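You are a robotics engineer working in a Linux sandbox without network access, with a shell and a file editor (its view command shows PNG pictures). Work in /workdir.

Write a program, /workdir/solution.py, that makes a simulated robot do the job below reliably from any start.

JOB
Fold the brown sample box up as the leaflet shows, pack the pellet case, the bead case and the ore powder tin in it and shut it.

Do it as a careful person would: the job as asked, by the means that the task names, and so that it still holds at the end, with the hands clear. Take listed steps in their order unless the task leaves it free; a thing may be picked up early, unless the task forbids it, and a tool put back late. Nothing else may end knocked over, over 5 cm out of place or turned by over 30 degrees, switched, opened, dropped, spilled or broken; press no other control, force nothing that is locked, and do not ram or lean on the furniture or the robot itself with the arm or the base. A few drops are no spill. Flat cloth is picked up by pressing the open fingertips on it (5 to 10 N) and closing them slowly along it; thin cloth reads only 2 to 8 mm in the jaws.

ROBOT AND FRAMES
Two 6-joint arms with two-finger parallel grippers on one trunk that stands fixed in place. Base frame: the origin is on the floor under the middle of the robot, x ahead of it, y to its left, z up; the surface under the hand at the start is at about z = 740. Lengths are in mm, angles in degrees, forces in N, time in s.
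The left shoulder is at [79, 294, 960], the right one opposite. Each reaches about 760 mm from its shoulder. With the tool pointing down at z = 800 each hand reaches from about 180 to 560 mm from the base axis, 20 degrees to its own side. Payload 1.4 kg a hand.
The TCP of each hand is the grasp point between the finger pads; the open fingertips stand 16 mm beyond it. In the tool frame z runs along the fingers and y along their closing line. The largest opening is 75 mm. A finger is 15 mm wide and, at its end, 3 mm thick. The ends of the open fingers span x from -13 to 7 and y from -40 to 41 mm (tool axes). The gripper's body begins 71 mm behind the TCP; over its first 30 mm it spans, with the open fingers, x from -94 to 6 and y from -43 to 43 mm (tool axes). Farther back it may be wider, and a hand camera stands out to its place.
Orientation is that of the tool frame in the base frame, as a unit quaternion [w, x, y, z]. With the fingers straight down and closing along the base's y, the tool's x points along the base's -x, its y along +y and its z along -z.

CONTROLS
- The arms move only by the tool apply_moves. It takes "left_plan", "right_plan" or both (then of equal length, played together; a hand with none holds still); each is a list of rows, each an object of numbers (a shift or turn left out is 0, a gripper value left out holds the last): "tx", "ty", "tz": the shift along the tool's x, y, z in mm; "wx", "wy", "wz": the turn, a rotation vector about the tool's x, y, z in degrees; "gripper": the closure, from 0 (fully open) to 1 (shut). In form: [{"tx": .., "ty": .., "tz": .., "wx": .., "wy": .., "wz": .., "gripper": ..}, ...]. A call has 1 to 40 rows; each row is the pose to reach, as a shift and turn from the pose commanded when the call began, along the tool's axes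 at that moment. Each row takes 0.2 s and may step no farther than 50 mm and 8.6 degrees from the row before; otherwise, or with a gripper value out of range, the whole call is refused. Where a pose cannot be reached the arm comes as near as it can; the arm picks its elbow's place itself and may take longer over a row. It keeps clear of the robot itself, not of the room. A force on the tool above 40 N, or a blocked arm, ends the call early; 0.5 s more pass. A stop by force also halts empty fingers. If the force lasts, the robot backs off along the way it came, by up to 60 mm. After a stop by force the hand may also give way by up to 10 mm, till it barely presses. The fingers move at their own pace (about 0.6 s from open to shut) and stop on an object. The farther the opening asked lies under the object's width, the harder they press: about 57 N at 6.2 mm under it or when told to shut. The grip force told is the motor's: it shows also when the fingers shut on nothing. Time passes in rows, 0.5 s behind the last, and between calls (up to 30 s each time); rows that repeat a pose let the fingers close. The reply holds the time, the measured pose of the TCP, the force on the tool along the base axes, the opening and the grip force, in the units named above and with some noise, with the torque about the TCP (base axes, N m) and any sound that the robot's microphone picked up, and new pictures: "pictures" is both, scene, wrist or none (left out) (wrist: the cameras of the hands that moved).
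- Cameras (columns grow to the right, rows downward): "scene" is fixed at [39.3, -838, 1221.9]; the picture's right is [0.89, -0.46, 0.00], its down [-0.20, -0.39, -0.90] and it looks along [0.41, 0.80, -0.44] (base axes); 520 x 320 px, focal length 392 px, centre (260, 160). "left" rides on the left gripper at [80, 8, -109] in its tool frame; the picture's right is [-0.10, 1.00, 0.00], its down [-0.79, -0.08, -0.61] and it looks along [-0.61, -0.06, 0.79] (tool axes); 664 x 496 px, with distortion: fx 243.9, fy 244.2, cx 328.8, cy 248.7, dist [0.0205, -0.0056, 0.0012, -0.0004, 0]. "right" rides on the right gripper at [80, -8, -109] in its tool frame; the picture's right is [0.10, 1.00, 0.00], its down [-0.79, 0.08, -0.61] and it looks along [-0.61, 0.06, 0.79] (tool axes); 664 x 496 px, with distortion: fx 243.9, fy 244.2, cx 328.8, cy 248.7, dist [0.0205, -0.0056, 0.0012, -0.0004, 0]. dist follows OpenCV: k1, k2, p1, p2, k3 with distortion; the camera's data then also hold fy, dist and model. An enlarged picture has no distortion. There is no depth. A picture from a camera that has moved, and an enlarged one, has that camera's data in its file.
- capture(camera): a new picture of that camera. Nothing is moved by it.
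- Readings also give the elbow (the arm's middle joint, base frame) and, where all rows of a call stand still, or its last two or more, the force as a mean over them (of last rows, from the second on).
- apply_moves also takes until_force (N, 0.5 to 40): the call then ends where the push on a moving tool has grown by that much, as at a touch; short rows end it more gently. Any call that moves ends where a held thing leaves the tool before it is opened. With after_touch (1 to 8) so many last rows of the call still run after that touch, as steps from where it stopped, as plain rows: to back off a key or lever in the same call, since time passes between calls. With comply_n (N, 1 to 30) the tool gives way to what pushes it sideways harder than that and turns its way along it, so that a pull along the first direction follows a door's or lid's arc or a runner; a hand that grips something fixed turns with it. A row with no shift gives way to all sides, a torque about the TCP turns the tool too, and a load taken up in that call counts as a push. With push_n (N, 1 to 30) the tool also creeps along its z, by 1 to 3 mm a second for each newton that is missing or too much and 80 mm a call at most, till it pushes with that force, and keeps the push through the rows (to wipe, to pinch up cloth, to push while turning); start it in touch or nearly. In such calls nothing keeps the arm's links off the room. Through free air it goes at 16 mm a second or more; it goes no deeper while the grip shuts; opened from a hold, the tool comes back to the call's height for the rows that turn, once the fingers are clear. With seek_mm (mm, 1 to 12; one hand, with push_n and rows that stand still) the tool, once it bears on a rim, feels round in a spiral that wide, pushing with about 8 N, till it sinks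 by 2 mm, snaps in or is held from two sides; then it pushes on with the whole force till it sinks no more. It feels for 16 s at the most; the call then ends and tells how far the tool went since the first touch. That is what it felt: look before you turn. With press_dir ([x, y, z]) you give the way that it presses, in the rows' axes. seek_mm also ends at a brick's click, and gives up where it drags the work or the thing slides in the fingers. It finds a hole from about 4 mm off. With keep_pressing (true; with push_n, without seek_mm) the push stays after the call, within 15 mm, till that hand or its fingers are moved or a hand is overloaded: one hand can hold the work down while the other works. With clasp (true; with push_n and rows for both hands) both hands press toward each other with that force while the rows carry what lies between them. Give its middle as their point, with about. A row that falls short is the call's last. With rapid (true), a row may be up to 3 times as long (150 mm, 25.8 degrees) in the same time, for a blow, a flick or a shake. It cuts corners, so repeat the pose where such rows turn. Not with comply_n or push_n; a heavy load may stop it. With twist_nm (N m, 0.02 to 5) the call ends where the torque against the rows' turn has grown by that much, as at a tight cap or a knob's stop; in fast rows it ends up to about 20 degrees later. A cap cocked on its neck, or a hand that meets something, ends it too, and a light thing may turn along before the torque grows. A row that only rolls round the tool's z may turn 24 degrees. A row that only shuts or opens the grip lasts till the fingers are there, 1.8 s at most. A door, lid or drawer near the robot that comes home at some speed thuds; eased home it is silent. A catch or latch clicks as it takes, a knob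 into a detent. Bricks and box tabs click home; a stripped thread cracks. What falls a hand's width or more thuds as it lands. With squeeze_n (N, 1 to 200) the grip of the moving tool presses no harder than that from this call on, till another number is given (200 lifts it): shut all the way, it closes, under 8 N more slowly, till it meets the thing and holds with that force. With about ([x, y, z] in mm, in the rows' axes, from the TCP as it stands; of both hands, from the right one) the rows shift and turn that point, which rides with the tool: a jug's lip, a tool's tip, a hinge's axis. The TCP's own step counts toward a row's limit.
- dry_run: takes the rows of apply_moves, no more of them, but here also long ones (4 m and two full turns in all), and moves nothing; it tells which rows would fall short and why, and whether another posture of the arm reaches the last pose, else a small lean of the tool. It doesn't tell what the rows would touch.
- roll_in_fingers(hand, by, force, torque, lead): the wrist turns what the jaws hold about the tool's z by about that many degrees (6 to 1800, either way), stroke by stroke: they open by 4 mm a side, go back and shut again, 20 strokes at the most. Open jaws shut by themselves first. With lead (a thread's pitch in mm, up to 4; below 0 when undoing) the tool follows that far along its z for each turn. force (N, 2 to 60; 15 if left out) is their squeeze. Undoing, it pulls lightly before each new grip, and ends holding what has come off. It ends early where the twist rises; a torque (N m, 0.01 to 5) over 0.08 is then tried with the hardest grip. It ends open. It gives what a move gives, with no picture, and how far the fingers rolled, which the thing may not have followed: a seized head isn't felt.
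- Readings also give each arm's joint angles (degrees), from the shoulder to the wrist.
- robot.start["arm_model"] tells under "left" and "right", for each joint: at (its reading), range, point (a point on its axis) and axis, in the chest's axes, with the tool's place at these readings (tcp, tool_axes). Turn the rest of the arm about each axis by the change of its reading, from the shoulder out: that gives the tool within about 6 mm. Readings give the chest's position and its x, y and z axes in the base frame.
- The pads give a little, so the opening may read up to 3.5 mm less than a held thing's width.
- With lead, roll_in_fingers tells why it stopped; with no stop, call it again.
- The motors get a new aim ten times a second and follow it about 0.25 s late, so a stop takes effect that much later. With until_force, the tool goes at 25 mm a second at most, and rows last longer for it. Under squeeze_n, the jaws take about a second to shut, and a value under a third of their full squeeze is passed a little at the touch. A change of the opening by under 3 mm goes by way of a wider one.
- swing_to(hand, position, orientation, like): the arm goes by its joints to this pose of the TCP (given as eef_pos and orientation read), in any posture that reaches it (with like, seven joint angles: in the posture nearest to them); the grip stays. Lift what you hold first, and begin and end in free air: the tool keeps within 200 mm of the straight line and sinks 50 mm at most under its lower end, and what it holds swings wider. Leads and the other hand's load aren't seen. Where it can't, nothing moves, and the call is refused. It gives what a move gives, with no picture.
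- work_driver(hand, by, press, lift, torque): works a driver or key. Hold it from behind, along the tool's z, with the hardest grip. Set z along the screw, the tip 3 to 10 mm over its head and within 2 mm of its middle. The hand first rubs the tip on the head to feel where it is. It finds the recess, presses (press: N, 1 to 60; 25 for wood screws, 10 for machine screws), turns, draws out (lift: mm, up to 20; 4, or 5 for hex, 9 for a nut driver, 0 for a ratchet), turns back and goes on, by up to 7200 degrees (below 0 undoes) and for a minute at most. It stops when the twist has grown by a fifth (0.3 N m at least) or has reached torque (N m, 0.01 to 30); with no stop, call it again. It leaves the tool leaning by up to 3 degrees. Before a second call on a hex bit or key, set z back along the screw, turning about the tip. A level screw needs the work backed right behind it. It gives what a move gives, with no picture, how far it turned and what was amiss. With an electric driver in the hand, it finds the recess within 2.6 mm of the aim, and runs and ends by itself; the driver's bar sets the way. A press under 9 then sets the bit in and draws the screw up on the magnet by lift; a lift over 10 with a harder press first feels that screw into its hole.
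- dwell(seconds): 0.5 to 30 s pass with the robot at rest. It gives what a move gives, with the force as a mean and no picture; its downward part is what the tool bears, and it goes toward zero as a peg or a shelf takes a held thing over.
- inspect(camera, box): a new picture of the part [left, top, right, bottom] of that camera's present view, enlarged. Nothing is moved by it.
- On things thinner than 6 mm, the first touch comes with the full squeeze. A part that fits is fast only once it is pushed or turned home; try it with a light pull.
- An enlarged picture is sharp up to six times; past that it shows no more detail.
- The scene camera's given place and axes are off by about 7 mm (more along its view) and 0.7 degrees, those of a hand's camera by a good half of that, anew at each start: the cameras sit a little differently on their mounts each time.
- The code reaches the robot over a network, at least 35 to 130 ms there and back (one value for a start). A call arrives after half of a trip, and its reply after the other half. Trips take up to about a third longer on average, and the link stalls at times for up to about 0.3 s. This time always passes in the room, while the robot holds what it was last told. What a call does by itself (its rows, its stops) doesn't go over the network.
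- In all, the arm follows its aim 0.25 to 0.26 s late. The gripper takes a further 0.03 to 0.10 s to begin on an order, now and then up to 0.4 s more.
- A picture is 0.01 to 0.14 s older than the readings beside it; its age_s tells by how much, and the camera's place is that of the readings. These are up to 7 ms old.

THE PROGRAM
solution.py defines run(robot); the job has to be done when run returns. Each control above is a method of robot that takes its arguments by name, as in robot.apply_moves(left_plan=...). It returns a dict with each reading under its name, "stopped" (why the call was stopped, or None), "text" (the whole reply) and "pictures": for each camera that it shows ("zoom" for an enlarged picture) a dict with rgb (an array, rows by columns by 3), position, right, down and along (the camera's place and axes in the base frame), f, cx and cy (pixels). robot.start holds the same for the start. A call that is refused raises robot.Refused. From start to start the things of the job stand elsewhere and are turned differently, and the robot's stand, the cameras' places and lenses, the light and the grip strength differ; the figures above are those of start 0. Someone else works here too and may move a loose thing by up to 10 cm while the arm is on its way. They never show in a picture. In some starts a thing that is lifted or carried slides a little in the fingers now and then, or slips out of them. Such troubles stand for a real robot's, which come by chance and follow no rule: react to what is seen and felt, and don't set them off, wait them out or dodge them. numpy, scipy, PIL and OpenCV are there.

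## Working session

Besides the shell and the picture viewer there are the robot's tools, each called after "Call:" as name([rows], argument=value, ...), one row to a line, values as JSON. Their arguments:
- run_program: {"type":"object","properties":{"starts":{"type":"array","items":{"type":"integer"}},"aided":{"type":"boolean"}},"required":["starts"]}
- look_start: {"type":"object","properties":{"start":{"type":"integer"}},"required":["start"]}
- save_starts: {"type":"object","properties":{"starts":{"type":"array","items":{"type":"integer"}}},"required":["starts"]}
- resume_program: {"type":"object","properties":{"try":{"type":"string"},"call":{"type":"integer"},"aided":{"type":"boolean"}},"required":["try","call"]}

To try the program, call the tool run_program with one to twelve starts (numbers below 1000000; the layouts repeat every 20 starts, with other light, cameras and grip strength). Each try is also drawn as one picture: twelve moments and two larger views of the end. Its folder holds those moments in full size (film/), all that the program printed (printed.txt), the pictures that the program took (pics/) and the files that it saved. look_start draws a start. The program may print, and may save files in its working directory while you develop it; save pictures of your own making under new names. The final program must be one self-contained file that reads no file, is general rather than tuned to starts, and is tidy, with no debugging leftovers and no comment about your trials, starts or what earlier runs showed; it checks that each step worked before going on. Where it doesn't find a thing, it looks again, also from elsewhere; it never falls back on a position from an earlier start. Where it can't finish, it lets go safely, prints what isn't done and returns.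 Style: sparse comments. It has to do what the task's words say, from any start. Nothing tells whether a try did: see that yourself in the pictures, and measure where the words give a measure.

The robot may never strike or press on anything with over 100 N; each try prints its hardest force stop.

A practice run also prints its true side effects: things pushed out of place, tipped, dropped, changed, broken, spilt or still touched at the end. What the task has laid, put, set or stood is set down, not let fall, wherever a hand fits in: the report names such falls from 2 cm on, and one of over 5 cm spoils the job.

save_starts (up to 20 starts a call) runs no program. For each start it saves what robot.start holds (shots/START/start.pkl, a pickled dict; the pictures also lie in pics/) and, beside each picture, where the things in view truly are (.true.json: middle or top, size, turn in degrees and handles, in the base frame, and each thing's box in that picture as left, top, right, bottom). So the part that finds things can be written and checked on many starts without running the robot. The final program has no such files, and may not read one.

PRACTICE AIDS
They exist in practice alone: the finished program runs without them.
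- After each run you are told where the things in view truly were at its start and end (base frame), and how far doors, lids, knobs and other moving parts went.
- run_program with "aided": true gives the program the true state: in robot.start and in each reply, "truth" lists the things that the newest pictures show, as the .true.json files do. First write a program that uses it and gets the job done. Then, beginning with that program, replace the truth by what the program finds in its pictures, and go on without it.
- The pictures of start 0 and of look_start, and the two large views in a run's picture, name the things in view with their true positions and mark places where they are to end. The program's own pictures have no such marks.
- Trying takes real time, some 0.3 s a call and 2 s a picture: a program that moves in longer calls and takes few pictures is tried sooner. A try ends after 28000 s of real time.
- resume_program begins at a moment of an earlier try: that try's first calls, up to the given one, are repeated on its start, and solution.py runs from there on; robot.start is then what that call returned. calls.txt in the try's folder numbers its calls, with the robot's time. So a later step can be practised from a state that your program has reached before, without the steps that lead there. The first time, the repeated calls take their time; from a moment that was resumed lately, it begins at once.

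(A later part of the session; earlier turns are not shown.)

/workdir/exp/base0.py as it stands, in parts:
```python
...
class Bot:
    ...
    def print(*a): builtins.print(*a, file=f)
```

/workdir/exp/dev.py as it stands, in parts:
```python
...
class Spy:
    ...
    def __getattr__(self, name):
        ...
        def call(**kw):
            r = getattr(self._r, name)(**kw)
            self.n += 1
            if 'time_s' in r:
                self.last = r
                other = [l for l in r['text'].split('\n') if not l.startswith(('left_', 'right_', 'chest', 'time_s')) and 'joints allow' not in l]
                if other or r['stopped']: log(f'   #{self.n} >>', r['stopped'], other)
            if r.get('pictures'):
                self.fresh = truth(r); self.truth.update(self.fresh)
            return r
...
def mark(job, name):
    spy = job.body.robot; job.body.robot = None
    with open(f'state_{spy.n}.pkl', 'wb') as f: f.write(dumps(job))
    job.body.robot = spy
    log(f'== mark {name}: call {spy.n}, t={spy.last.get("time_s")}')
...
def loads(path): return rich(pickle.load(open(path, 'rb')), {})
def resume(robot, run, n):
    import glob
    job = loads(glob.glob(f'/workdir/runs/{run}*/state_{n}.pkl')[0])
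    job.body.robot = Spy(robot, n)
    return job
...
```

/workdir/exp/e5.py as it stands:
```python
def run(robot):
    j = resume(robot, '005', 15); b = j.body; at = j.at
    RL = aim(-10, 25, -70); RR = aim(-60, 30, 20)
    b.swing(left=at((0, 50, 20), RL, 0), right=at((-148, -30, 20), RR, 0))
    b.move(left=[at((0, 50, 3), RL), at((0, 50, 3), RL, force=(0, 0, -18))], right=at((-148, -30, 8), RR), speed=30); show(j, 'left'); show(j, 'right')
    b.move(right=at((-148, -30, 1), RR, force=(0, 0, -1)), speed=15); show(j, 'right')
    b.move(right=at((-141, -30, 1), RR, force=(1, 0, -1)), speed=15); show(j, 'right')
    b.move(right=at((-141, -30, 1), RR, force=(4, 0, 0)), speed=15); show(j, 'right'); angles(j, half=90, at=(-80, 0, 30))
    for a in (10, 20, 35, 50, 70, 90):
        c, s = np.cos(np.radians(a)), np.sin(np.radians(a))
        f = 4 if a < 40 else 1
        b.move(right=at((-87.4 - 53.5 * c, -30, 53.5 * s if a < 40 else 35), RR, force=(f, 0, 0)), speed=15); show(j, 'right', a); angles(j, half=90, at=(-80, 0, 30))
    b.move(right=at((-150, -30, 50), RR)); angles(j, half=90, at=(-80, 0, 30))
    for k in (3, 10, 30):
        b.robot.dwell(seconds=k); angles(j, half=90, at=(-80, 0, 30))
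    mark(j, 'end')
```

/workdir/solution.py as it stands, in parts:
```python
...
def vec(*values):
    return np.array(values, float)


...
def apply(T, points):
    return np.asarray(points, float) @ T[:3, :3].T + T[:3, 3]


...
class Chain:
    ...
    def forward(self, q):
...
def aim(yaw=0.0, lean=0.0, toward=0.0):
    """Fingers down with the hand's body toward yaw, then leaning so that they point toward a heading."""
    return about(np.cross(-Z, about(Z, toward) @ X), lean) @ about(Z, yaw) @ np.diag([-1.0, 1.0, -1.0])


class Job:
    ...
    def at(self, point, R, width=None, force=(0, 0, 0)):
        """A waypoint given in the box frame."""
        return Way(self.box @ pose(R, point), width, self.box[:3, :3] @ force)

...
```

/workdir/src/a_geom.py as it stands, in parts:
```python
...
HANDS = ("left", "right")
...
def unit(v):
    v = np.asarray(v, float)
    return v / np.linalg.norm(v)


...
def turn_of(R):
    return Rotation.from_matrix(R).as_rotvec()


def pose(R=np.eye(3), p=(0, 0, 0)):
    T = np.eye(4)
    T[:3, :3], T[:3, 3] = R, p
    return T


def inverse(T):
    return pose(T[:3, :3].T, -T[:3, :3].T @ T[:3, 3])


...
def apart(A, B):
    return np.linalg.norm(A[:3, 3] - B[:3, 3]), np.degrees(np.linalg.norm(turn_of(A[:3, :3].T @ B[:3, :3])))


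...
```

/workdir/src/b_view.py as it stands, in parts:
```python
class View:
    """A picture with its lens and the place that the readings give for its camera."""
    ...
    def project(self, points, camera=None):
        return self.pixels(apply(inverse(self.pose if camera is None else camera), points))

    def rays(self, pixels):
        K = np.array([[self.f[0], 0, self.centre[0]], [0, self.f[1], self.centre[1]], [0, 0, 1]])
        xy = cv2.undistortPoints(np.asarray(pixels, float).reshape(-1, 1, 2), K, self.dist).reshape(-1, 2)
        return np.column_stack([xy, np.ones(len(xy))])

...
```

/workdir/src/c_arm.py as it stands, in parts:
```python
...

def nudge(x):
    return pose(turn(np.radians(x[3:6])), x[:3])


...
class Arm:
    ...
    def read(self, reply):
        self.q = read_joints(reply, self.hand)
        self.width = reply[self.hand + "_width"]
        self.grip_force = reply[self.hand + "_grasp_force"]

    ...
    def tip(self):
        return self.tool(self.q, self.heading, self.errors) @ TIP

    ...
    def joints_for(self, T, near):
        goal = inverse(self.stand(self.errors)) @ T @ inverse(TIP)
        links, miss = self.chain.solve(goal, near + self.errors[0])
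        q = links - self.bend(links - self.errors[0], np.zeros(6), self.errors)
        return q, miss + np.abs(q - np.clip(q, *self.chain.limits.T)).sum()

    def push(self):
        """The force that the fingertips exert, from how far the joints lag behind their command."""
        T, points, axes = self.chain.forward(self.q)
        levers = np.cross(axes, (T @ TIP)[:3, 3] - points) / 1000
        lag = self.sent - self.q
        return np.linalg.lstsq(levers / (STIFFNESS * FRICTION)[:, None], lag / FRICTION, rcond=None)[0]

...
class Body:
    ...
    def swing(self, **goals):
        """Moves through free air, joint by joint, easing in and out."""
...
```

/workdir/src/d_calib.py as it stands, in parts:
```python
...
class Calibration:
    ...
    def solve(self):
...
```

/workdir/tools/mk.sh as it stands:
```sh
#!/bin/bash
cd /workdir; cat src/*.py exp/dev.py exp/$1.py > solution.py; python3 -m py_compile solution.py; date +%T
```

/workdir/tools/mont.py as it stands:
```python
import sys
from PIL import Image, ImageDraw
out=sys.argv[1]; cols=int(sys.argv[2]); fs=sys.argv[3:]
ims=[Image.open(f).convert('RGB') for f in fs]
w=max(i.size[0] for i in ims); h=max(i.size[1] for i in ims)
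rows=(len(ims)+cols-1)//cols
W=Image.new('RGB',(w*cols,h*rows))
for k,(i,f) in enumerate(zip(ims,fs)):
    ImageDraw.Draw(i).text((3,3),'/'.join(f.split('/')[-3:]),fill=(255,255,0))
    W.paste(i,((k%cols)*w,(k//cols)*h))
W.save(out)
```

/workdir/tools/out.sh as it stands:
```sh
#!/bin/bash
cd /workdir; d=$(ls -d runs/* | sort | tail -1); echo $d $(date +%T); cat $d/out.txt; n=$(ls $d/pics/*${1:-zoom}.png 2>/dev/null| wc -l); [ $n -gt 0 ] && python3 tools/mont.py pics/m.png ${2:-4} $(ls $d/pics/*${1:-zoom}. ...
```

Call:
resume_program(try="005_start0", call=15, aided=true)

```text
start 0: the program crashed; ended at 32 s after 1 calls; force stops 0; side effects: none; picture: runs/007_start0/film.png
truly, at the start (base frame, mm): brown sample box middle [387.0, -86.0, 741.0], turned -175.0 degrees; pellet case middle [370.0, 231.0, 749.0], turned 29.0 degrees; brown sample box inside top [387.0, -88.0, 743.0], turned -175.0 degrees; bead case middle [542.0, 243.0, 749.0], turned -145.0 degrees; ore powder tin middle [607.0, 152.0, 749.0], turned -128.0 degrees; brown sample box inner wall middle [371.0, 88.0, 741.0], turned to -0.0 degrees (shut 90.0, open 0.0); brown sample box right side middle [277.0, -96.0, 741.0], turned to -0.0 degrees (shut 90.0, open 0.0); brown sample box right front ear middle [266.0, 18.0, 741.0], turned to -0.0 degrees (shut 90.0, open 0.0); brown sample box wall top middle [374.0, 59.0, 741.0], turned to -0.0 degrees (shut 90.0, open 0.0); brown sample box front wall middle [376.0, 29.0, 741.0], turned to -0.0 degrees (shut 90.0, open 0.0); brown sample box right back ear middle [288.0, -211.0, 741.0], turned to 0.0 degrees (shut 90.0, open 0.0); brown sample box left front ear middle [486.0, 39.0, 741.0], turned to -0.0 degrees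 (shut 90.0, open 0.0); brown sample box back wall middle [398.0, -201.0, 741.0], turned to -0.0 degrees (shut 90.0, open 0.0); brown sample box left side middle [497.0, -76.0, 741.0], turned to -0.0 degrees (shut 90.0, open 0.0); brown sample box right lid wing middle [308.0, -324.0, 741.0], turned to 0.0 degrees (shut 90.0, open 0.0); brown sample box left back ear middle [508.0, -190.0, 741.0], turned to 0.0 degrees (shut 90.0, open 0.0)
truly, at the end (base frame, mm): brown sample box middle [387.0, -86.0, 741.0], turned -175.0 degrees; pellet case middle [370.0, 231.0, 749.0], turned 29.0 degrees; brown sample box inside top [387.0, -88.0, 743.0], turned -175.0 degrees; bead case middle [542.0, 243.0, 749.0], turned -145.0 degrees; ore powder tin middle [607.0, 152.0, 749.0], turned -128.0 degrees; brown sample box right side middle [277.0, -96.0, 741.0], turned to -0.0 degrees (shut 90.0, open 0.0); brown sample box front wall middle [376.0, 29.0, 741.0], turned to -0.0 degrees (shut 90.0, open 0.0); brown sample box right back ear middle [288.0, -211.0, 741.0], turned to 0.0 degrees (shut 90.0, open 0.0); brown sample box wall top middle [374.0, 59.0, 741.0], turned to -0.0 degrees (shut 90.0, open 0.0); brown sample box inner wall middle [371.0, 88.0, 741.0], turned to -0.0 degrees (shut 90.0, open 0.0); brown sample box right front ear middle [266.0, 18.0, 741.0], turned to -0.0 degrees (shut 90.0, open 0.0); brown sample box left side middle [497.0, -76.0, 741.0], turned to -0.0 degrees (shut 90.0, open 0.0); brown sample box left front ear middle [486.0, 39.0, 741.0], turned to -0.0 degrees (shut 90.0, open 0.0); brown sample box back wall middle [398.0, -201.0, 741.0], turned to -0.0 degrees (shut 90.0, open 0.0); brown sample box right lid wing middle [308.0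, -324.0, 741.0], turned to 0.0 degrees (shut 90.0, open 0.0); brown sample box left back ear middle [508.0, -190.0, 741.0], turned to 0.0 degrees (shut 90.0, open 0.0)
truly, parts that move: brown sample box inner wall turns from 90 (shut) to 0 (open) degrees: -0 at the start, -0 to -0 on the way, -0 at the end; brown sample box right side turns from 90 (shut) to 0 (open) degrees: -0 at the start, -0 to -0 on the way, -0 at the end; brown sample box right front ear turns from 90 (shut) to 0 (open) degrees: -0 at the start, -0 to -0 on the way, -0 at the end; brown sample box wall top turns from 90 (shut) to 0 (open) degrees: -0 at the start, -0 to -0 on the way, -0 at the end; brown sample box front wall turns from 90 (shut) to 0 (open) degrees: -0 at the start, -0 to -0 on the way, -0 at the end; brown sample box right back ear turns from 90 (shut) to 0 (open) degrees: 0 at the start, 0 to 0 on the way, 0 at the end; brown sample box left front ear turns from 90 (shut) to 0 (open) degrees: -0 at the start, -0 to -0 on the way, -0 at the end; brown sample box back wall turns from 90 (shut) to 0 (open) degrees: -0 at the start, -0 to -0 on the way, -0 at the end
Traceback (most recent call last):
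  File "solution.py", line 600, in run
    b.swing(left=at((0, 50, 20), RL, 0), right=at((-148, -30, 20), RR, 0))
    ~~~~~~~^^^^^^^^^^^^^^^^^^^^^^^^^^^^^^^^^^^^^^^^^^^^^^^^^^^^^^^^^^^^^^^
  File "solution.py", line 320, in swing
    return self.play(rows)
           ~~~~~~~~~^^^^^^
  File "solution.py", line 281, in play
    raise OutOfReach("an arm was held up")
<run_path>.OutOfReach: an arm was held up
```

```bash
/workdir/tools/out.sh
```

```text
runs/007_start0 00:36:00
   #16 >> None ["right hand out of reach, approached as far as the arm can: row 17 (row 17: the arm would meet the robot's body; short by 9.0 mm and 5.0 degrees)"]
```

View /workdir/pics/m.png

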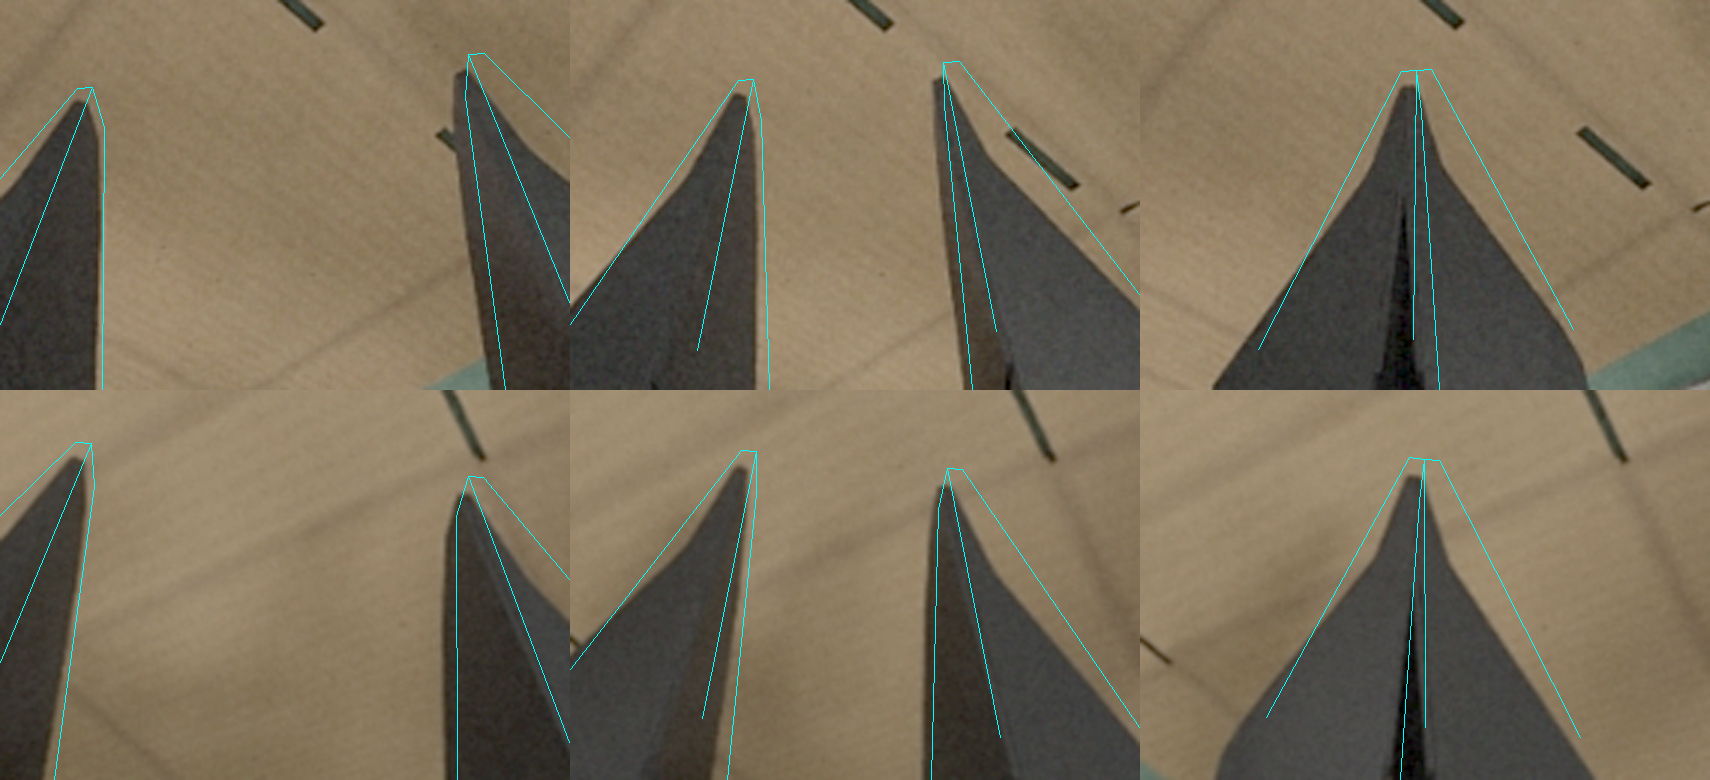

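```bash
cd /workdir; sed -i 's#cat $d/out.txt;#cat $d/out.txt; rm -f pics/m.png;#' tools/out.sh; cat > tools/lib.py <<'E'
import glob
for f in sorted(glob.glob('/workdir/src/*.py'))+['/workdir/exp/dev.py']: exec(compile(open(f).read(),f,'exec'))
def start(s): return pickle.load(open(f'/workdir/shots/{s}/start.pkl','rb'))
def things(s):
    th={}
    for c in ['scene','right','left']:
        for t in json.load(open(f'/workdir/shots/{s}/pics/000_{c}.true.json'))['things']: th[t['name'].replace('brown sample ','')]=t
    return th
log=print
E
cat > tools/t7.py <<'E'
exec(open('tools/lib.py').read())
out=[]
for s in range(20):
    st=start(s); k=3.5
    xs,ys=np.meshgrid(np.arange(850,50,-k),np.arange(450,-800,-k),indexing='ij'); G=np.stack([xs,ys,0*xs+740],-1)
    im=None
    for c in ('scene','left','right'):
        v=View(st['pictures'][c]); px=v.project(G).astype(np.float32); a=cv2.remap(v.rgb,px[...,0],px[...,1],cv2.INTER_LINEAR)
        im=a if im is None else np.where((a.max(2)>60)[...,None],a,im)
    for x in range(100,850,100):
        for y in range(-700,450,100): cv2.circle(im,(int((450-y)/k),int((850-x)/k)),2 if (x==400 and y==0) else 1,(255,255,0),-1)
    cv2.putText(im,str(s),(5,20),0,0.7,(255,0,0),2); out.append(im)
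cv2.imwrite('pics/m.png',np.vstack([np.hstack(out[i:i+5]) for i in range(0,20,5)])[...,::-1])
def tri(obs):
    A=0;b=0
    for s,p in obs:
        v=View(start(s)['pictures']['scene']); d=unit(v.pose[:3,:3]@v.rays([p])[0]); M=np.eye(3)-np.outer(d,d); A=A+M; b=b+M@v.pose[:3,3]
    return np.linalg.solve(A,b)
print(tri([(4,(168,526-320)),(1,(775-520,202)),(3,(1795-1560,245)),(11,(1829-1560,853-640)),(13,(736-520,1143-960)),(12,(226,1161-960)),(2,(1260-1040,205))]))
print(tri([(4,(168,558-320)),(1,(775-520,234)),(13,(736-520,1177-960)),(12,(226,1203-960)),(2,(1260-1040,248))]))
E
python3 tools/t7.py
```

```text
[ 162.4 -435.1  845.1]
[ 157.2 -452.1  786.1]
```

View /workdir/pics/m.png

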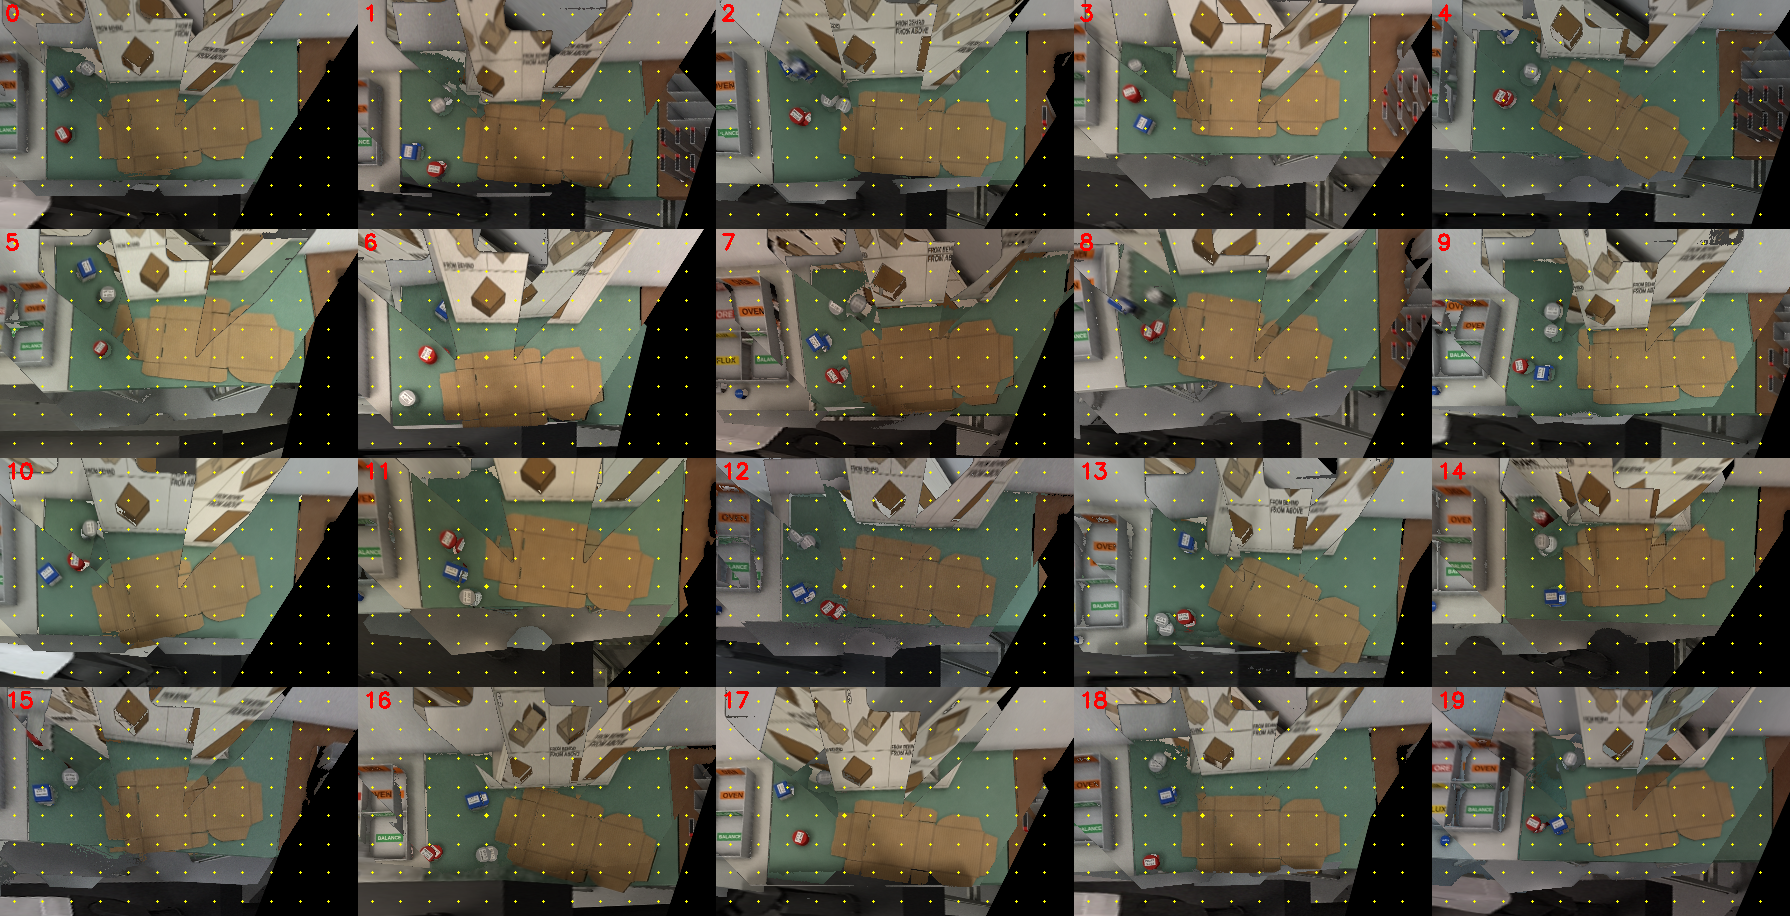

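```bash
cd /workdir
python3 - <<'E'
s=open('src/c_arm.py').read()
s=s.replace('''

def nudge(x):''','''
# Balls (x, y, z, radius) that cover one finger and the rest of the hand, in the tool frame.
FINGER_BALLS = np.array([(3, 0, 13, 3), (-3, 0, 13, 3), (2, 1, 4, 4), (-10, 1, 4, 4), (2, 2, -6, 4), (-19, 1, -6, 4),
                         (0, 4, -18, 6), (-15, 4, -18, 5), (-29, 2, -18, 4), (-2, 8, -32, 8), (-22, 7, -32, 7),
                         (-42, 4, -32, 6), (-5, 13, -49, 11), (-30, 12, -50, 11), (-60, 8, -48, 9), (-88, 8, -56, 9)], float)
HAND_BALLS = np.array([(x, y, -72, 15) for x in (-9, -34, -58, -83) for y in (-27, 0, 27)]
                      + [(-44, 0, z, 31) for z in (-100, -130, -160)] + [(-85, 0, -98, 16)]
                      + [(x, 0, -122, 7) for x in (0, 20, 40, 60)] + [(88, 0, -120, 24)], float)


def nudge(x):''',1)
s=s.replace('''    def push(self):''','''    def balls(self, q, width):
        """Centres and radii of balls that cover the hand and forearm."""
        T, points, axes = self.chain.forward(q)
        finger = FINGER_BALLS + (0, width / 2, 0, 0)
        hand = np.vstack([finger, finger * (1, -1, 1, 1), HAND_BALLS])
        roll = apply(T, (-44, 0, -166))
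        forearm = points[3] + np.linspace(0, 1, 8)[:, None] * (points[2] - points[3])
        centres = np.vstack([apply(T, hand[:, :3]), roll + 1.4 * (points[4] - roll), forearm])
        return centres, np.r_[hand[:, 3], 35, np.full(8, 38)]

    def push(self):''',1)
open('src/c_arm.py','w').write(s)
E
cat >> tools/lib.py <<'E'
def gap_arms(a,b):
    return (np.linalg.norm(a[0][:,None]-b[0][None],axis=2)-a[1][:,None]-b[1][None]).min()
def gap_platform(a):
    d=np.maximum(np.maximum(vec(-200,-440,790)-a[0],a[0]-vec(160,440,850)),0)
    return (np.linalg.norm(d,axis=1)-a[1]).min()
def gap_leaflet(a,foot):
    return ((vec(foot,0,740)-a[0])@unit((290,0,-136))-a[1]).min()
E
cat > tools/t8.py <<'E'
exec(open('tools/lib.py').read())
j=loads('runs/005_start0/state_15.pkl'); L,R=j.arms['left'],j.arms['right']; at=j.at
print(gap_arms(L.balls(vec(43.8,43.1,94.5,20.2,82,-11.5),0),R.balls(vec(26.4,27.3,117,34.3,82.1,-26.1),0)))
ql=L.joints_for(at((0,50,3),aim(-10,25,-70)).T,L.q); print(ql)
for RR in (aim(-60,30,20),aim(-60,10,20),aim(90,10,0),aim(90,20,0),aim(-70,0,0),aim(0,20,0),aim(90,25,60)):
    q,m=R.joints_for(at((-148,-30,10),RR).T,R.q); b=R.balls(q,0); print(q,m,gap_platform(b),gap_arms(L.balls(ql[0],0),R.balls(R.joints_for(at((-80,-30,30),RR).T,R.q)[0],0)))
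E
python3 tools/t8.py
```

```text
-0.653380370600555
(array([39.2, 45.7, 96.9, 15.9, 80.3, 34.2]), np.float64(0.0003632800220795804))
[ 37.6   9.1 170.7 -27.9  96.9  90.8] 0.0003014889523621575 -17.327607625093265 78.71063848864384
[ 34.3  12.1 150.3   9.2  92.4  88.6] 0.007558412950563623 5.693395555770621 54.213391276561495
[ 55.3  19.  139.5  16.   98.3 -40.6] 7.12544150156726e-05 18.26670214930769 25.566890130077653
[ 60.8  17.2 146.2   5.9 107.  -36.2] 0.00037864101280418586 5.049030457493984 25.205588550840304
[ 33.3  17.3 141.4  22.8  90.9  97.6] 3.633244008632942e-05 30.447216085546202 36.36880650432825
[ 46.3  12.5 147.7   5.6 103.7  39.2] 0.0008103253506200457 -24.0 49.503479865609975
[ 44.3   8.  157.7  -8.   81.9 -49. ] 0.0008199796929263893 15.674052477913406 58.82018566398891
```

```bash
cd /workdir; sed -i 's/RR = aim(-60, 30, 20)/RR = aim(90, 10, 0)/' exp/e5.py; tools/mk.sh e5
```

```text
00:36:37
```

Call:
resume_program(try="005_start0", call=15, aided=true)

```text
start 0: the program crashed; ended at 33 s after 1 calls; force stops 0; side effects: none; picture: runs/008_start0/film.png
truly, at the start (base frame, mm): brown sample box middle [387.0, -86.0, 741.0], turned -175.0 degrees; pellet case middle [370.0, 231.0, 749.0], turned 29.0 degrees; brown sample box inside top [387.0, -88.0, 743.0], turned -175.0 degrees; bead case middle [542.0, 243.0, 749.0], turned -145.0 degrees; ore powder tin middle [607.0, 152.0, 749.0], turned -128.0 degrees; brown sample box inner wall middle [371.0, 88.0, 741.0], turned to -0.0 degrees (shut 90.0, open 0.0); brown sample box right side middle [277.0, -96.0, 741.0], turned to -0.0 degrees (shut 90.0, open 0.0); brown sample box right front ear middle [266.0, 18.0, 741.0], turned to -0.0 degrees (shut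 90.0, open 0.0); brown sample box wall top middle [374.0, 59.0, 741.0], turned to -0.0 degrees (shut 90.0, open 0.0); brown sample box front wall middle [376.0, 29.0, 741.0], turned to -0.0 degrees (shut 90.0, open 0.0); brown sample box right back ear middle [288.0, -211.0, 741.0], turned to 0.0 degrees (shut 90.0, open 0.0); brown sample box left front ear middle [486.0, 39.0, 741.0], turned to -0.0 degrees (shut 90.0, open 0.0); brown sample box back wall middle [398.0, -201.0, 741.0], turned to -0.0 degrees (shut 90.0, open 0.0); brown sample box left side middle [497.0, -76.0, 741.0], turned to -0.0 degrees (shut 90.0, open 0.0); brown sample box right lid wing middle [308.0, -324.0, 741.0], turned to 0.0 degrees (shut 90.0, open 0.0); brown sample box left back ear middle [508.0, -190.0, 741.0], turned to 0.0 degrees (shut 90.0, open 0.0)
truly, at the end (base frame, mm): brown sample box middle [387.0, -86.0, 741.0], turned -175.0 degrees; pellet case middle [370.0, 231.0, 749.0], turned 29.0 degrees; brown sample box inside top [387.0, -88.0, 743.0], turned -175.0 degrees; bead case middle [542.0, 243.0, 749.0], turned -145.0 degrees; ore powder tin middle [607.0, 152.0, 749.0], turned -128.0 degrees; brown sample box right side middle [277.0, -96.0, 741.0], turned to -0.0 degrees (shut 90.0, open 0.0); brown sample box front wall middle [376.0, 29.0, 741.0], turned to -0.0 degrees (shut 90.0, open 0.0); brown sample box wall top middle [374.0, 59.0, 741.0], turned to -0.0 degrees (shut 90.0, open 0.0); brown sample box right back ear middle [288.0, -211.0, 741.0], turned to 0.0 degrees (shut 90.0, open 0.0); brown sample box inner wall middle [371.0, 88.0, 741.0], turned to -0.0 degrees (shut 90.0, open 0.0); brown sample box right front ear middle [266.0, 18.0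, 741.0], turned to -0.0 degrees (shut 90.0, open 0.0); brown sample box left side middle [497.0, -76.0, 741.0], turned to -0.0 degrees (shut 90.0, open 0.0); brown sample box left front ear middle [486.0, 39.0, 741.0], turned to -0.0 degrees (shut 90.0, open 0.0); brown sample box back wall middle [398.0, -201.0, 741.0], turned to -0.0 degrees (shut 90.0, open 0.0); brown sample box right lid wing middle [308.0, -324.0, 741.0], turned to 0.0 degrees (shut 90.0, open 0.0); brown sample box left back ear middle [508.0, -190.0, 741.0], turned to 0.0 degrees (shut 90.0, open 0.0)
truly, parts that move: brown sample box inner wall turns from 90 (shut) to 0 (open) degrees: -0 at the start, -0 to -0 on the way, -0 at the end; brown sample box right side turns from 90 (shut) to 0 (open) degrees: -0 at the start, -0 to -0 on the way, -0 at the end; brown sample box right front ear turns from 90 (shut) to 0 (open) degrees: -0 at the start, -0 to -0 on the way, -0 at the end; brown sample box wall top turns from 90 (shut) to 0 (open) degrees: -0 at the start, -0 to -0 on the way, -0 at the end; brown sample box front wall turns from 90 (shut) to 0 (open) degrees: -0 at the start, -0 to -0 on the way, -0 at the end; brown sample box right back ear turns from 90 (shut) to 0 (open) degrees: 0 at the start, 0 to 0 on the way, 0 at the end; brown sample box left front ear turns from 90 (shut) to 0 (open) degrees: -0 at the start, -0 to -0 on the way, -0 at the end; brown sample box back wall turns from 90 (shut) to 0 (open) degrees: -0 at the start, -0 to -0 on the way, -0 at the end
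Traceback (most recent call last):
  File "solution.py", line 618, in run
    b.swing(left=at((0, 50, 20), RL, 0), right=at((-148, -30, 20), RR, 0))
    ~~~~~~~^^^^^^^^^^^^^^^^^^^^^^^^^^^^^^^^^^^^^^^^^^^^^^^^^^^^^^^^^^^^^^^
  File "solution.py", line 338, in swing
    return self.play(rows)
           ~~~~~~~~~^^^^^^
  File "solution.py", line 299, in play
    raise OutOfReach("an arm was held up")
<run_path>.OutOfReach: an arm was held up
```

```bash
/workdir/tools/out.sh
```

```text
runs/008_start0 00:37:01
   #16 >> None ["right hand out of reach, approached as far as the arm can: row 21 (row 21: the arm would meet the robot's body; short by 3.0 mm and 2.0 degrees)"]
```

View /workdir/pics/m.png

```text
The path /workdir/pics/m.png does not exist. Please provide a valid path.
```

```bash
cd /workdir; cat > exp/e6.py <<'E'
def gap_arms(a,b):
    return (np.linalg.norm(a[0][:,None]-b[0][None],axis=2)-a[1][:,None]-b[1][None]).min()
def gap_platform(a):
    d=np.maximum(np.maximum(vec(-200,-440,790)-a[0],a[0]-vec(160,440,850)),0)
    return (np.linalg.norm(d,axis=1)-a[1]).min()
def run(robot):
    j = resume(robot, '005', 15); b = j.body
    rng = np.random.default_rng(1); out = []
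    def rows(h, Ts):
        a = j.arms[h]; o = inverse(a.chain.forward(a.sent)[0])
        return [dict(zip(("tx", "ty", "tz", "wx", "wy", "wz"), map(float, (*(o @ T)[:3, 3], *np.degrees(turn_of((o @ T)[:3, :3])))))) for T in Ts]
    def trial(kind, w, p1, d, gap):
        a = j.arms['right']
        R = aim(rng.uniform(-80, 130), rng.uniform(0, 55), rng.uniform(-70, 130))
        Ts = [pose(R, p1 - d * s) for s in np.arange(250, -1, -2.5)]
        q = a.q; qs = []; ms = []; gs = []
        for T in Ts:
            q, m = a.chain.solve(T, q); qs.append(q); ms.append(m); gs.append(gap(a.balls(q, w)))
        k = np.argmax(np.array(gs) < 55)
        if k == 0 or max(ms[k:k + 36]) > 0.1 or min(gs[k:k + 36]) > -5: return False
        high = pose(R, Ts[k][:3, 3] + (20, -40, 60))
        r = robot.dry_run(right_plan=rows('right', [high] + Ts[k:k + 36]))
        out.append((kind, w, j.arms['left'].sent.copy(), qs[k:k + 36], r['text']))
        return True
    for w in (0, 75):
        b.swing(left=j.at((0, 300, 120), aim(-30, 10, -30), w), right=j.at((0, -260, 170), aim(10, 10, 20), w))
        n = 0
        while n < 50: n += trial('platform', w, vec(170, rng.uniform(-150, 50), rng.uniform(755, 830)), -X, gap_platform)
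        for R in (aim(-50, 25, -50), aim(-140, 25, -70), aim(40, 25, -70), aim(-90, 0, -70)):
            b.swing(left=j.at((0, 100, 50), R, w))
            lb = j.arms['left'].balls(j.arms['left'].q, w); n = 0
            while n < 14: n += trial('arm', w, j.arms['left'].tip()[:3, 3] + rng.uniform(-60, 60, 3) * (1, 0.3, 0.5), Y, lambda x: gap_arms(x, lb))
    pickle.dump(out, open('dry.pkl', 'wb'))
    log(out[0][-1], out[60][-1])
E
tools/mk.sh e6
```

```text
00:37:14
```

Call:
resume_program(try="005_start0", call=15)

```text
start 0: the program ran to its end; ended at 132 s after 224 calls; force stops 0; side effects: none; picture: runs/009_start0/film.png
truly, at the start (base frame, mm): brown sample box middle [387.0, -86.0, 741.0], turned -175.0 degrees; pellet case middle [370.0, 231.0, 749.0], turned 29.0 degrees; brown sample box inside top [387.0, -88.0, 743.0], turned -175.0 degrees; bead case middle [542.0, 243.0, 749.0], turned -145.0 degrees; ore powder tin middle [607.0, 152.0, 749.0], turned -128.0 degrees; brown sample box inner wall middle [371.0, 88.0, 741.0], turned to -0.0 degrees (shut 90.0, open 0.0); brown sample box right side middle [277.0, -96.0, 741.0], turned to -0.0 degrees (shut 90.0, open 0.0); brown sample box right front ear middle [266.0, 18.0, 741.0], turned to -0.0 degrees (shut 90.0, open 0.0); brown sample box wall top middle [374.0, 59.0, 741.0], turned to -0.0 degrees (shut 90.0, open 0.0); brown sample box front wall middle [376.0, 29.0, 741.0], turned to -0.0 degrees (shut 90.0, open 0.0); brown sample box right back ear middle [288.0, -211.0, 741.0], turned to 0.0 degrees (shut 90.0, open 0.0); brown sample box left front ear middle [486.0, 39.0, 741.0], turned to -0.0 degrees (shut 90.0, open 0.0); brown sample box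 back wall middle [398.0, -201.0, 741.0], turned to -0.0 degrees (shut 90.0, open 0.0); brown sample box left side middle [497.0, -76.0, 741.0], turned to -0.0 degrees (shut 90.0, open 0.0); brown sample box right lid wing middle [308.0, -324.0, 741.0], turned to 0.0 degrees (shut 90.0, open 0.0); brown sample box left back ear middle [508.0, -190.0, 741.0], turned to 0.0 degrees (shut 90.0, open 0.0)
truly, at the end (base frame, mm): brown sample box middle [387.0, -86.0, 741.0], turned -175.0 degrees; pellet case middle [370.0, 231.0, 749.0], turned 29.0 degrees; brown sample box inside top [387.0, -88.0, 743.0], turned -175.0 degrees; bead case middle [542.0, 243.0, 749.0], turned -145.0 degrees; ore powder tin middle [607.0, 152.0, 749.0], turned -128.0 degrees; brown sample box front wall middle [376.0, 29.0, 741.0], turned to -0.0 degrees (shut 90.0, open 0.0); brown sample box wall top middle [374.0, 59.0, 741.0], turned to -0.0 degrees (shut 90.0, open 0.0); brown sample box inner wall middle [371.0, 88.0, 741.0], turned to -0.0 degrees (shut 90.0, open 0.0); brown sample box left front ear middle [486.0, 39.0, 741.0], turned to -0.0 degrees (shut 90.0, open 0.0); brown sample box right front ear middle [266.0, 18.0, 741.0], turned to -0.0 degrees (shut 90.0, open 0.0); brown sample box left side middle [497.0, -76.0, 741.0], turned to -0.0 degrees (shut 90.0, open 0.0); brown sample box right side middle [277.0, -96.0, 741.0], turned to -0.0 degrees (shut 90.0, open 0.0); brown sample box lid middle [408.0, -311.0, 741.0], turned to 0.0 degrees (shut 90.0, open 0.0); brown sample box lid flap middle [418.0, -417.0, 741.0], turned to 0.0 degrees (shut 90.0, open 0.0); brown sample box right lid wing middle [308.0, -324.0, 741.0], turned to 0.0 degrees (shut 90.0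, open 0.0); brown sample box left lid wing middle [508.0, -305.0, 741.0], turned to 0.0 degrees (shut 90.0, open 0.0)
truly, parts that move: brown sample box inner wall turns from 90 (shut) to 0 (open) degrees: -0 at the start, -0 to -0 on the way, -0 at the end; brown sample box right side turns from 90 (shut) to 0 (open) degrees: -0 at the start, -0 to -0 on the way, -0 at the end; brown sample box right front ear turns from 90 (shut) to 0 (open) degrees: -0 at the start, -0 to -0 on the way, -0 at the end; brown sample box wall top turns from 90 (shut) to 0 (open) degrees: -0 at the start, -0 to -0 on the way, -0 at the end; brown sample box front wall turns from 90 (shut) to 0 (open) degrees: -0 at the start, -0 to -0 on the way, -0 at the end; brown sample box right back ear turns from 90 (shut) to 0 (open) degrees: 0 at the start, 0 to 0 on the way, 0 at the end; brown sample box left front ear turns from 90 (shut) to 0 (open) degrees: -0 at the start, -0 to -0 on the way, -0 at the end; brown sample box back wall turns from 90 (shut) to 0 (open) degrees: -0 at the start, -0 to -0 on the way, -0 at the end
```

```bash
/workdir/tools/out.sh | cut -c1-600
```

```text
runs/009_start0 00:41:28
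right hand would fall short: row 25, 26, 27, 28, 29, 30, 31, 32, 33, 34, 35, 36, 37 (row 25: the arm would meet the robot's body; short by 4.0 mm and 0.0 degrees; no clear posture reaches the last pose from here; it does with the tool turned by [2.0, 15.0, -1.0] degrees about the base axes) right hand would fall short: row 24, 25, 26, 27, 28, 29, 30, 31, 32, 33, 34, 35, 36, 37 (row 24: the arm would meet the other arm; short by 4.0 mm and 0.0 degrees; no clear posture reaches the last pose from here; it does with the tool turned by [8.0, 11.0, 6.0] degrees about the base axes)
```

```bash
cd /workdir; cat > tools/t9.py <<'E'
exec(open('tools/lib.py').read())
import re,collections
j=loads('runs/005_start0/state_15.pkl'); L,R=j.arms['left'],j.arms['right']
D=pickle.load(open('runs/009_start0/dry.pkl','rb'))
nm=['fing']*32+['rail']*12+['cyl']*3+['box']+['stick']*4+['cam','m5']+['fore']*8
res=collections.defaultdict(list)
for kind,w,ql,qs,text in D:
    m=re.search(r'\(row (\d+): ([^;]*); short by ([\d.]+)',text)
    if not m: k=35; why='none'
    else: k=int(m[1])-2; why=m[2][-9:]
    if k<=0: res[kind,'early'].append(k); continue
    a=R.balls(qs[k-1],w)
    if kind=='platform':
        d=np.maximum(np.maximum(vec(-200,-440,790)-a[0],a[0]-vec(160,440,850)),0); g=np.linalg.norm(d,axis=1)-a[1]; i=g.argmin()
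        res[kind,why,w,nm[i]].append(f'{g[i]:.0f}@{a[0][i,2]:.0f}')
    else:
        b=L.balls(ql,w); g=np.linalg.norm(a[0][:,None]-b[0][None],axis=2)-a[1][:,None]-b[1][None]; i,i2=np.unravel_index(g.argmin(),g.shape)
        res[kind,why,*sorted((nm[i],nm[i2]))].append(f'{g.min():.0f}')
for k,v in sorted(res.items(),key=str): print(k,*v)
E
python3 tools/t9.py
```

```text
Traceback (most recent call last):
  File "/workdir/tools/t9.py", line 12, in <module>
    a=R.balls(qs[k-1],w)
              ~~^^^^^
IndexError: list index out of range
```

```bash
cd /workdir; sed -i 's/if not m: k=35/if not m: k=len(qs)/' tools/t9.py; python3 tools/t9.py
```

```text
('arm', 'none', 'box', 'cam') -15
('arm', 'none', 'box', 'rail') -18
('arm', 'none', 'cam', 'cam') -32 -26 -32
('arm', 'none', 'cam', 'cyl') -8 -10 -11
('arm', 'none', 'cam', 'fing') -25 -10
('arm', 'none', 'cam', 'm5') -7
('arm', 'none', 'cam', 'rail') -17
('arm', 'none', 'fing', 'fing') -12 -10 -8 -11 -10 -7 -13 -10 -5 -4 -13 -15 -10 -11 -8
('arm', 'none', 'fing', 'rail') -10 -12 -12 -14 -10 -12 -9 -7 -6 -13 -14 -8 -16 -19 -12 -9
('arm', 'none', 'rail', 'rail') -12 -11 -15 -8 -21 -21 -14 -16 -19 -16 -21
('arm', 'other arm', 'box', 'fing') 7 -9 10
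('arm', 'other arm', 'box', 'rail') -12 -3 -5 -24 10 -17
('arm', 'other arm', 'cam', 'cam') 1 -10
('arm', 'other arm', 'cam', 'fing') -2 11
('arm', 'other arm', 'cam', 'm5') -21
('arm', 'other arm', 'cyl', 'fing') -7 -2
('arm', 'other arm', 'cyl', 'm5') 3
('arm', 'other arm', 'fing', 'fing') 10 -4 18 -8
('arm', 'other arm', 'fing', 'm5') 6 7
('arm', 'other arm', 'fing', 'rail') -16 13 2 -17 -18 -6 -5 -9 -15 -9 3
('arm', 'other arm', 'm5', 'm5') 15 9 5 16 15 19 17 18 3 13 17 15 20 11
('arm', 'other arm', 'm5', 'rail') 8 14
('arm', 'other arm', 'rail', 'rail') 2 1 -13 -13 14 -7 -18 -14
('platform', "ot's body", 0, 'cam') -2@848 -8@822 -7@867 -9@860 -15@792 -2@839 -14@806 -15@835 -14@846 -3@796 -4@855 -9@828 1@858 -4@828 -11@856 -1@849 0@847 -8@817 -11@804 -7@865 -9@850 -10@803 -8@863 -10@828 -9@846 -8@826 5@868
('platform', "ot's body", 0, 'cyl') 4@865 4@872
('platform', "ot's body", 0, 'fing') 7@852 4@852
('platform', "ot's body", 0, 'rail') 7@867 9@862 7@864 -1@847 1@849 2@859 5@847 1@827 7@872 -2@853 -1@851 1@837 4@857 6@847 -2@823 4@859 -0@859
('platform', "ot's body", 75, 'cam') -4@869 -6@868 -3@848 -7@776 -6@848 -11@785 4@868 -9@827 -10@801 -13@799 -12@840 -4@826 -4@856 -10@828 4@867 -5@839
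('platform', "ot's body", 75, 'cyl') 3@869 10@847 14@871
('platform', "ot's body", 75, 'fing') 2@832 12@852 13@831 9@855 14@817 8@841 12@845 11@839 13@837 5@824 8@863 6@864 6@853 9@857 12@848 8@834 9@795 8@834 3@806 13@783 5@849 6@835 4@817 5@831 5@852 10@844 4@839 9@794
('platform', "ot's body", 75, 'rail') 7@844 11@839
('platform', 'early') -1 -1 0
```

```bash
cd /workdir; sed -i 's/RR = aim(90, 10, 0)/RR = aim(80, 0, 0)/' exp/e5.py; tools/mk.sh e5
```

```text
00:41:48
```

Call:
resume_program(try="005_start0", call=15, aided=true)

```text
start 0: the program crashed; ended at 31 s after 1 calls; force stops 0; side effects: none; picture: runs/010_start0/film.png
truly, at the start (base frame, mm): brown sample box middle [387.0, -86.0, 741.0], turned -175.0 degrees; pellet case middle [370.0, 231.0, 749.0], turned 29.0 degrees; brown sample box inside top [387.0, -88.0, 743.0], turned -175.0 degrees; bead case middle [542.0, 243.0, 749.0], turned -145.0 degrees; ore powder tin middle [607.0, 152.0, 749.0], turned -128.0 degrees; brown sample box inner wall middle [371.0, 88.0, 741.0], turned to -0.0 degrees (shut 90.0, open 0.0); brown sample box right side middle [277.0, -96.0, 741.0], turned to -0.0 degrees (shut 90.0, open 0.0); brown sample box right front ear middle [266.0, 18.0, 741.0], turned to -0.0 degrees (shut 90.0, open 0.0); brown sample box wall top middle [374.0, 59.0, 741.0], turned to -0.0 degrees (shut 90.0, open 0.0); brown sample box front wall middle [376.0, 29.0, 741.0], turned to -0.0 degrees (shut 90.0, open 0.0); brown sample box right back ear middle [288.0, -211.0, 741.0], turned to 0.0 degrees (shut 90.0, open 0.0); brown sample box left front ear middle [486.0, 39.0, 741.0], turned to -0.0 degrees (shut 90.0, open 0.0); brown sample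 box back wall middle [398.0, -201.0, 741.0], turned to -0.0 degrees (shut 90.0, open 0.0); brown sample box left side middle [497.0, -76.0, 741.0], turned to -0.0 degrees (shut 90.0, open 0.0); brown sample box right lid wing middle [308.0, -324.0, 741.0], turned to 0.0 degrees (shut 90.0, open 0.0); brown sample box left back ear middle [508.0, -190.0, 741.0], turned to 0.0 degrees (shut 90.0, open 0.0)
truly, at the end (base frame, mm): brown sample box middle [387.0, -86.0, 741.0], turned -175.0 degrees; pellet case middle [370.0, 231.0, 749.0], turned 29.0 degrees; brown sample box inside top [387.0, -88.0, 743.0], turned -175.0 degrees; bead case middle [542.0, 243.0, 749.0], turned -145.0 degrees; ore powder tin middle [607.0, 152.0, 749.0], turned -128.0 degrees; brown sample box front wall middle [376.0, 29.0, 741.0], turned to -0.0 degrees (shut 90.0, open 0.0); brown sample box right back ear middle [288.0, -211.0, 741.0], turned to 0.0 degrees (shut 90.0, open 0.0); brown sample box wall top middle [374.0, 59.0, 741.0], turned to -0.0 degrees (shut 90.0, open 0.0); brown sample box right side middle [277.0, -96.0, 741.0], turned to -0.0 degrees (shut 90.0, open 0.0); brown sample box back wall middle [398.0, -201.0, 741.0], turned to -0.0 degrees (shut 90.0, open 0.0); brown sample box inner wall middle [371.0, 88.0, 741.0], turned to -0.0 degrees (shut 90.0, open 0.0); brown sample box right front ear middle [266.0, 18.0, 741.0], turned to -0.0 degrees (shut 90.0, open 0.0); brown sample box left front ear middle [486.0, 39.0, 741.0], turned to -0.0 degrees (shut 90.0, open 0.0); brown sample box left side middle [497.0, -76.0, 741.0], turned to -0.0 degrees (shut 90.0, open 0.0); brown sample box right lid wing middle [308.0, -324.0, 741.0], turned to 0.0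 degrees (shut 90.0, open 0.0); brown sample box lid middle [408.0, -311.0, 741.0], turned to 0.0 degrees (shut 90.0, open 0.0)
truly, parts that move: brown sample box inner wall turns from 90 (shut) to 0 (open) degrees: -0 at the start, -0 to -0 on the way, -0 at the end; brown sample box right side turns from 90 (shut) to 0 (open) degrees: -0 at the start, -0 to -0 on the way, -0 at the end; brown sample box right front ear turns from 90 (shut) to 0 (open) degrees: -0 at the start, -0 to -0 on the way, -0 at the end; brown sample box wall top turns from 90 (shut) to 0 (open) degrees: -0 at the start, -0 to -0 on the way, -0 at the end; brown sample box front wall turns from 90 (shut) to 0 (open) degrees: -0 at the start, -0 to -0 on the way, -0 at the end; brown sample box right back ear turns from 90 (shut) to 0 (open) degrees: 0 at the start, 0 to 0 on the way, 0 at the end; brown sample box left front ear turns from 90 (shut) to 0 (open) degrees: -0 at the start, -0 to -0 on the way, -0 at the end; brown sample box back wall turns from 90 (shut) to 0 (open) degrees: -0 at the start, -0 to -0 on the way, -0 at the end
Traceback (most recent call last):
  File "solution.py", line 618, in run
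    b.swing(left=at((0, 50, 20), RL, 0), right=at((-148, -30, 20), RR, 0))
    ~~~~~~~^^^^^^^^^^^^^^^^^^^^^^^^^^^^^^^^^^^^^^^^^^^^^^^^^^^^^^^^^^^^^^^
  File "solution.py", line 338, in swing
    return self.play(rows)
           ~~~~~~~~~^^^^^^
  File "solution.py", line 299, in play
    raise OutOfReach("an arm was held up")
<run_path>.OutOfReach: an arm was held up
```

```bash
/workdir/tools/out.sh
```

```text
runs/010_start0 00:42:23
   #16 >> None ['right hand out of reach, approached as far as the arm can: row 10 (row 10: the arm would meet the other arm; short by 14.0 mm and 5.0 degrees)']
```

View /workdir/pics/m.png

```text
The path /workdir/pics/m.png does not exist. Please provide a valid path.
```

```bash
cd /workdir; cat > tools/pre.py <<'E'
# kinematic pre-check: python3 tools/pre.py eN [leaflet foot x]
import sys
exec(open('/workdir/tools/lib.py').read())
exec(compile(open(f'/workdir/exp/{sys.argv[1]}.py').read(),sys.argv[1],'exec'))
FOOT=float(sys.argv[2]) if len(sys.argv)>2 else 560
log=show=angles=mark=lambda *a,**k:None
class Fake:
    Refused=ValueError; n=0
    def __init__(s,job): s.j=job; s.q={h:a.sent.copy() for h,a in job.arms.items()}; s.w={h:a.width for h,a in job.arms.items()}
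    def apply_moves(s,**kw):
        A=s.j.arms; plans={h:kw[h+'_plan'] for h in HANDS if h+'_plan' in kw}; O={h:A[h].chain.forward(s.q[h])[0] for h in plans}; P=dict(O); g=[]
        for k in range(len(list(plans.values())[0])):
            for h,p in plans.items():
                r=p[k]; T=O[h]@nudge([r[x] for x in ('tx','ty','tz','wx','wy','wz')]); d=apart(T,P[h]); P[h]=T
                if d[0]>50 or d[1]>8.6: print('  STEP',h,d)
                s.q[h],m=A[h].chain.solve(T,s.q[h]); s.w[h]=75*(1-r['gripper'])
            B=[A[h].balls(s.q[h],s.w[h]) for h in HANDS]
            g.append((gap_arms(*B),min(map(gap_platform,B)),min(gap_leaflet(b,FOOT) for b in B)))
        s.n+=1; g=np.min(g,0)
        ln=[f.lineno for f in traceback.extract_stack() if f.filename==sys.argv[1]]
        if (g<(15,22,10)).any(): print('line',ln,'arms/platform/leaflet',g)
        r=dict(stopped=None,text='')
        for h in HANDS: r.update({h+'_joint angles':np.insert(A[h].wanted,2,0),h+'_width':s.w[h],h+'_grasp_force':0})
        return r
    def dwell(s,**k): pass
def resume(robot,run,n):
    j=loads(glob.glob(f'/workdir/runs/{run}*/state_{n}.pkl')[0]); j.body.robot=Fake(j); return j
run(None); print('checked')
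E
sed -i 's/RL = aim(-10, 25, -70); RR = aim(80, 0, 0)/RL = aim(0, 25, -80); RR = aim(-70, 0, 0)\n    b.swing(left=at((0, 60, 40), RL, 0), right=at((-100, -140, 90), RR, 0))/' exp/e5.py; python3 tools/pre.py e5
```

```text
line [7] arms/platform/leaflet [ 72.4  19.5 113.6]
checked
```

```bash
cd /workdir; sed -i 's/RR = aim(-70, 0, 0)/RR = aim(-65, 3, 180)/' exp/e5.py; python3 tools/pre.py e5; tools/mk.sh e5
```

```text
line [7] arms/platform/leaflet [ 75.2  20.8 113.6]
checked
00:42:42
```

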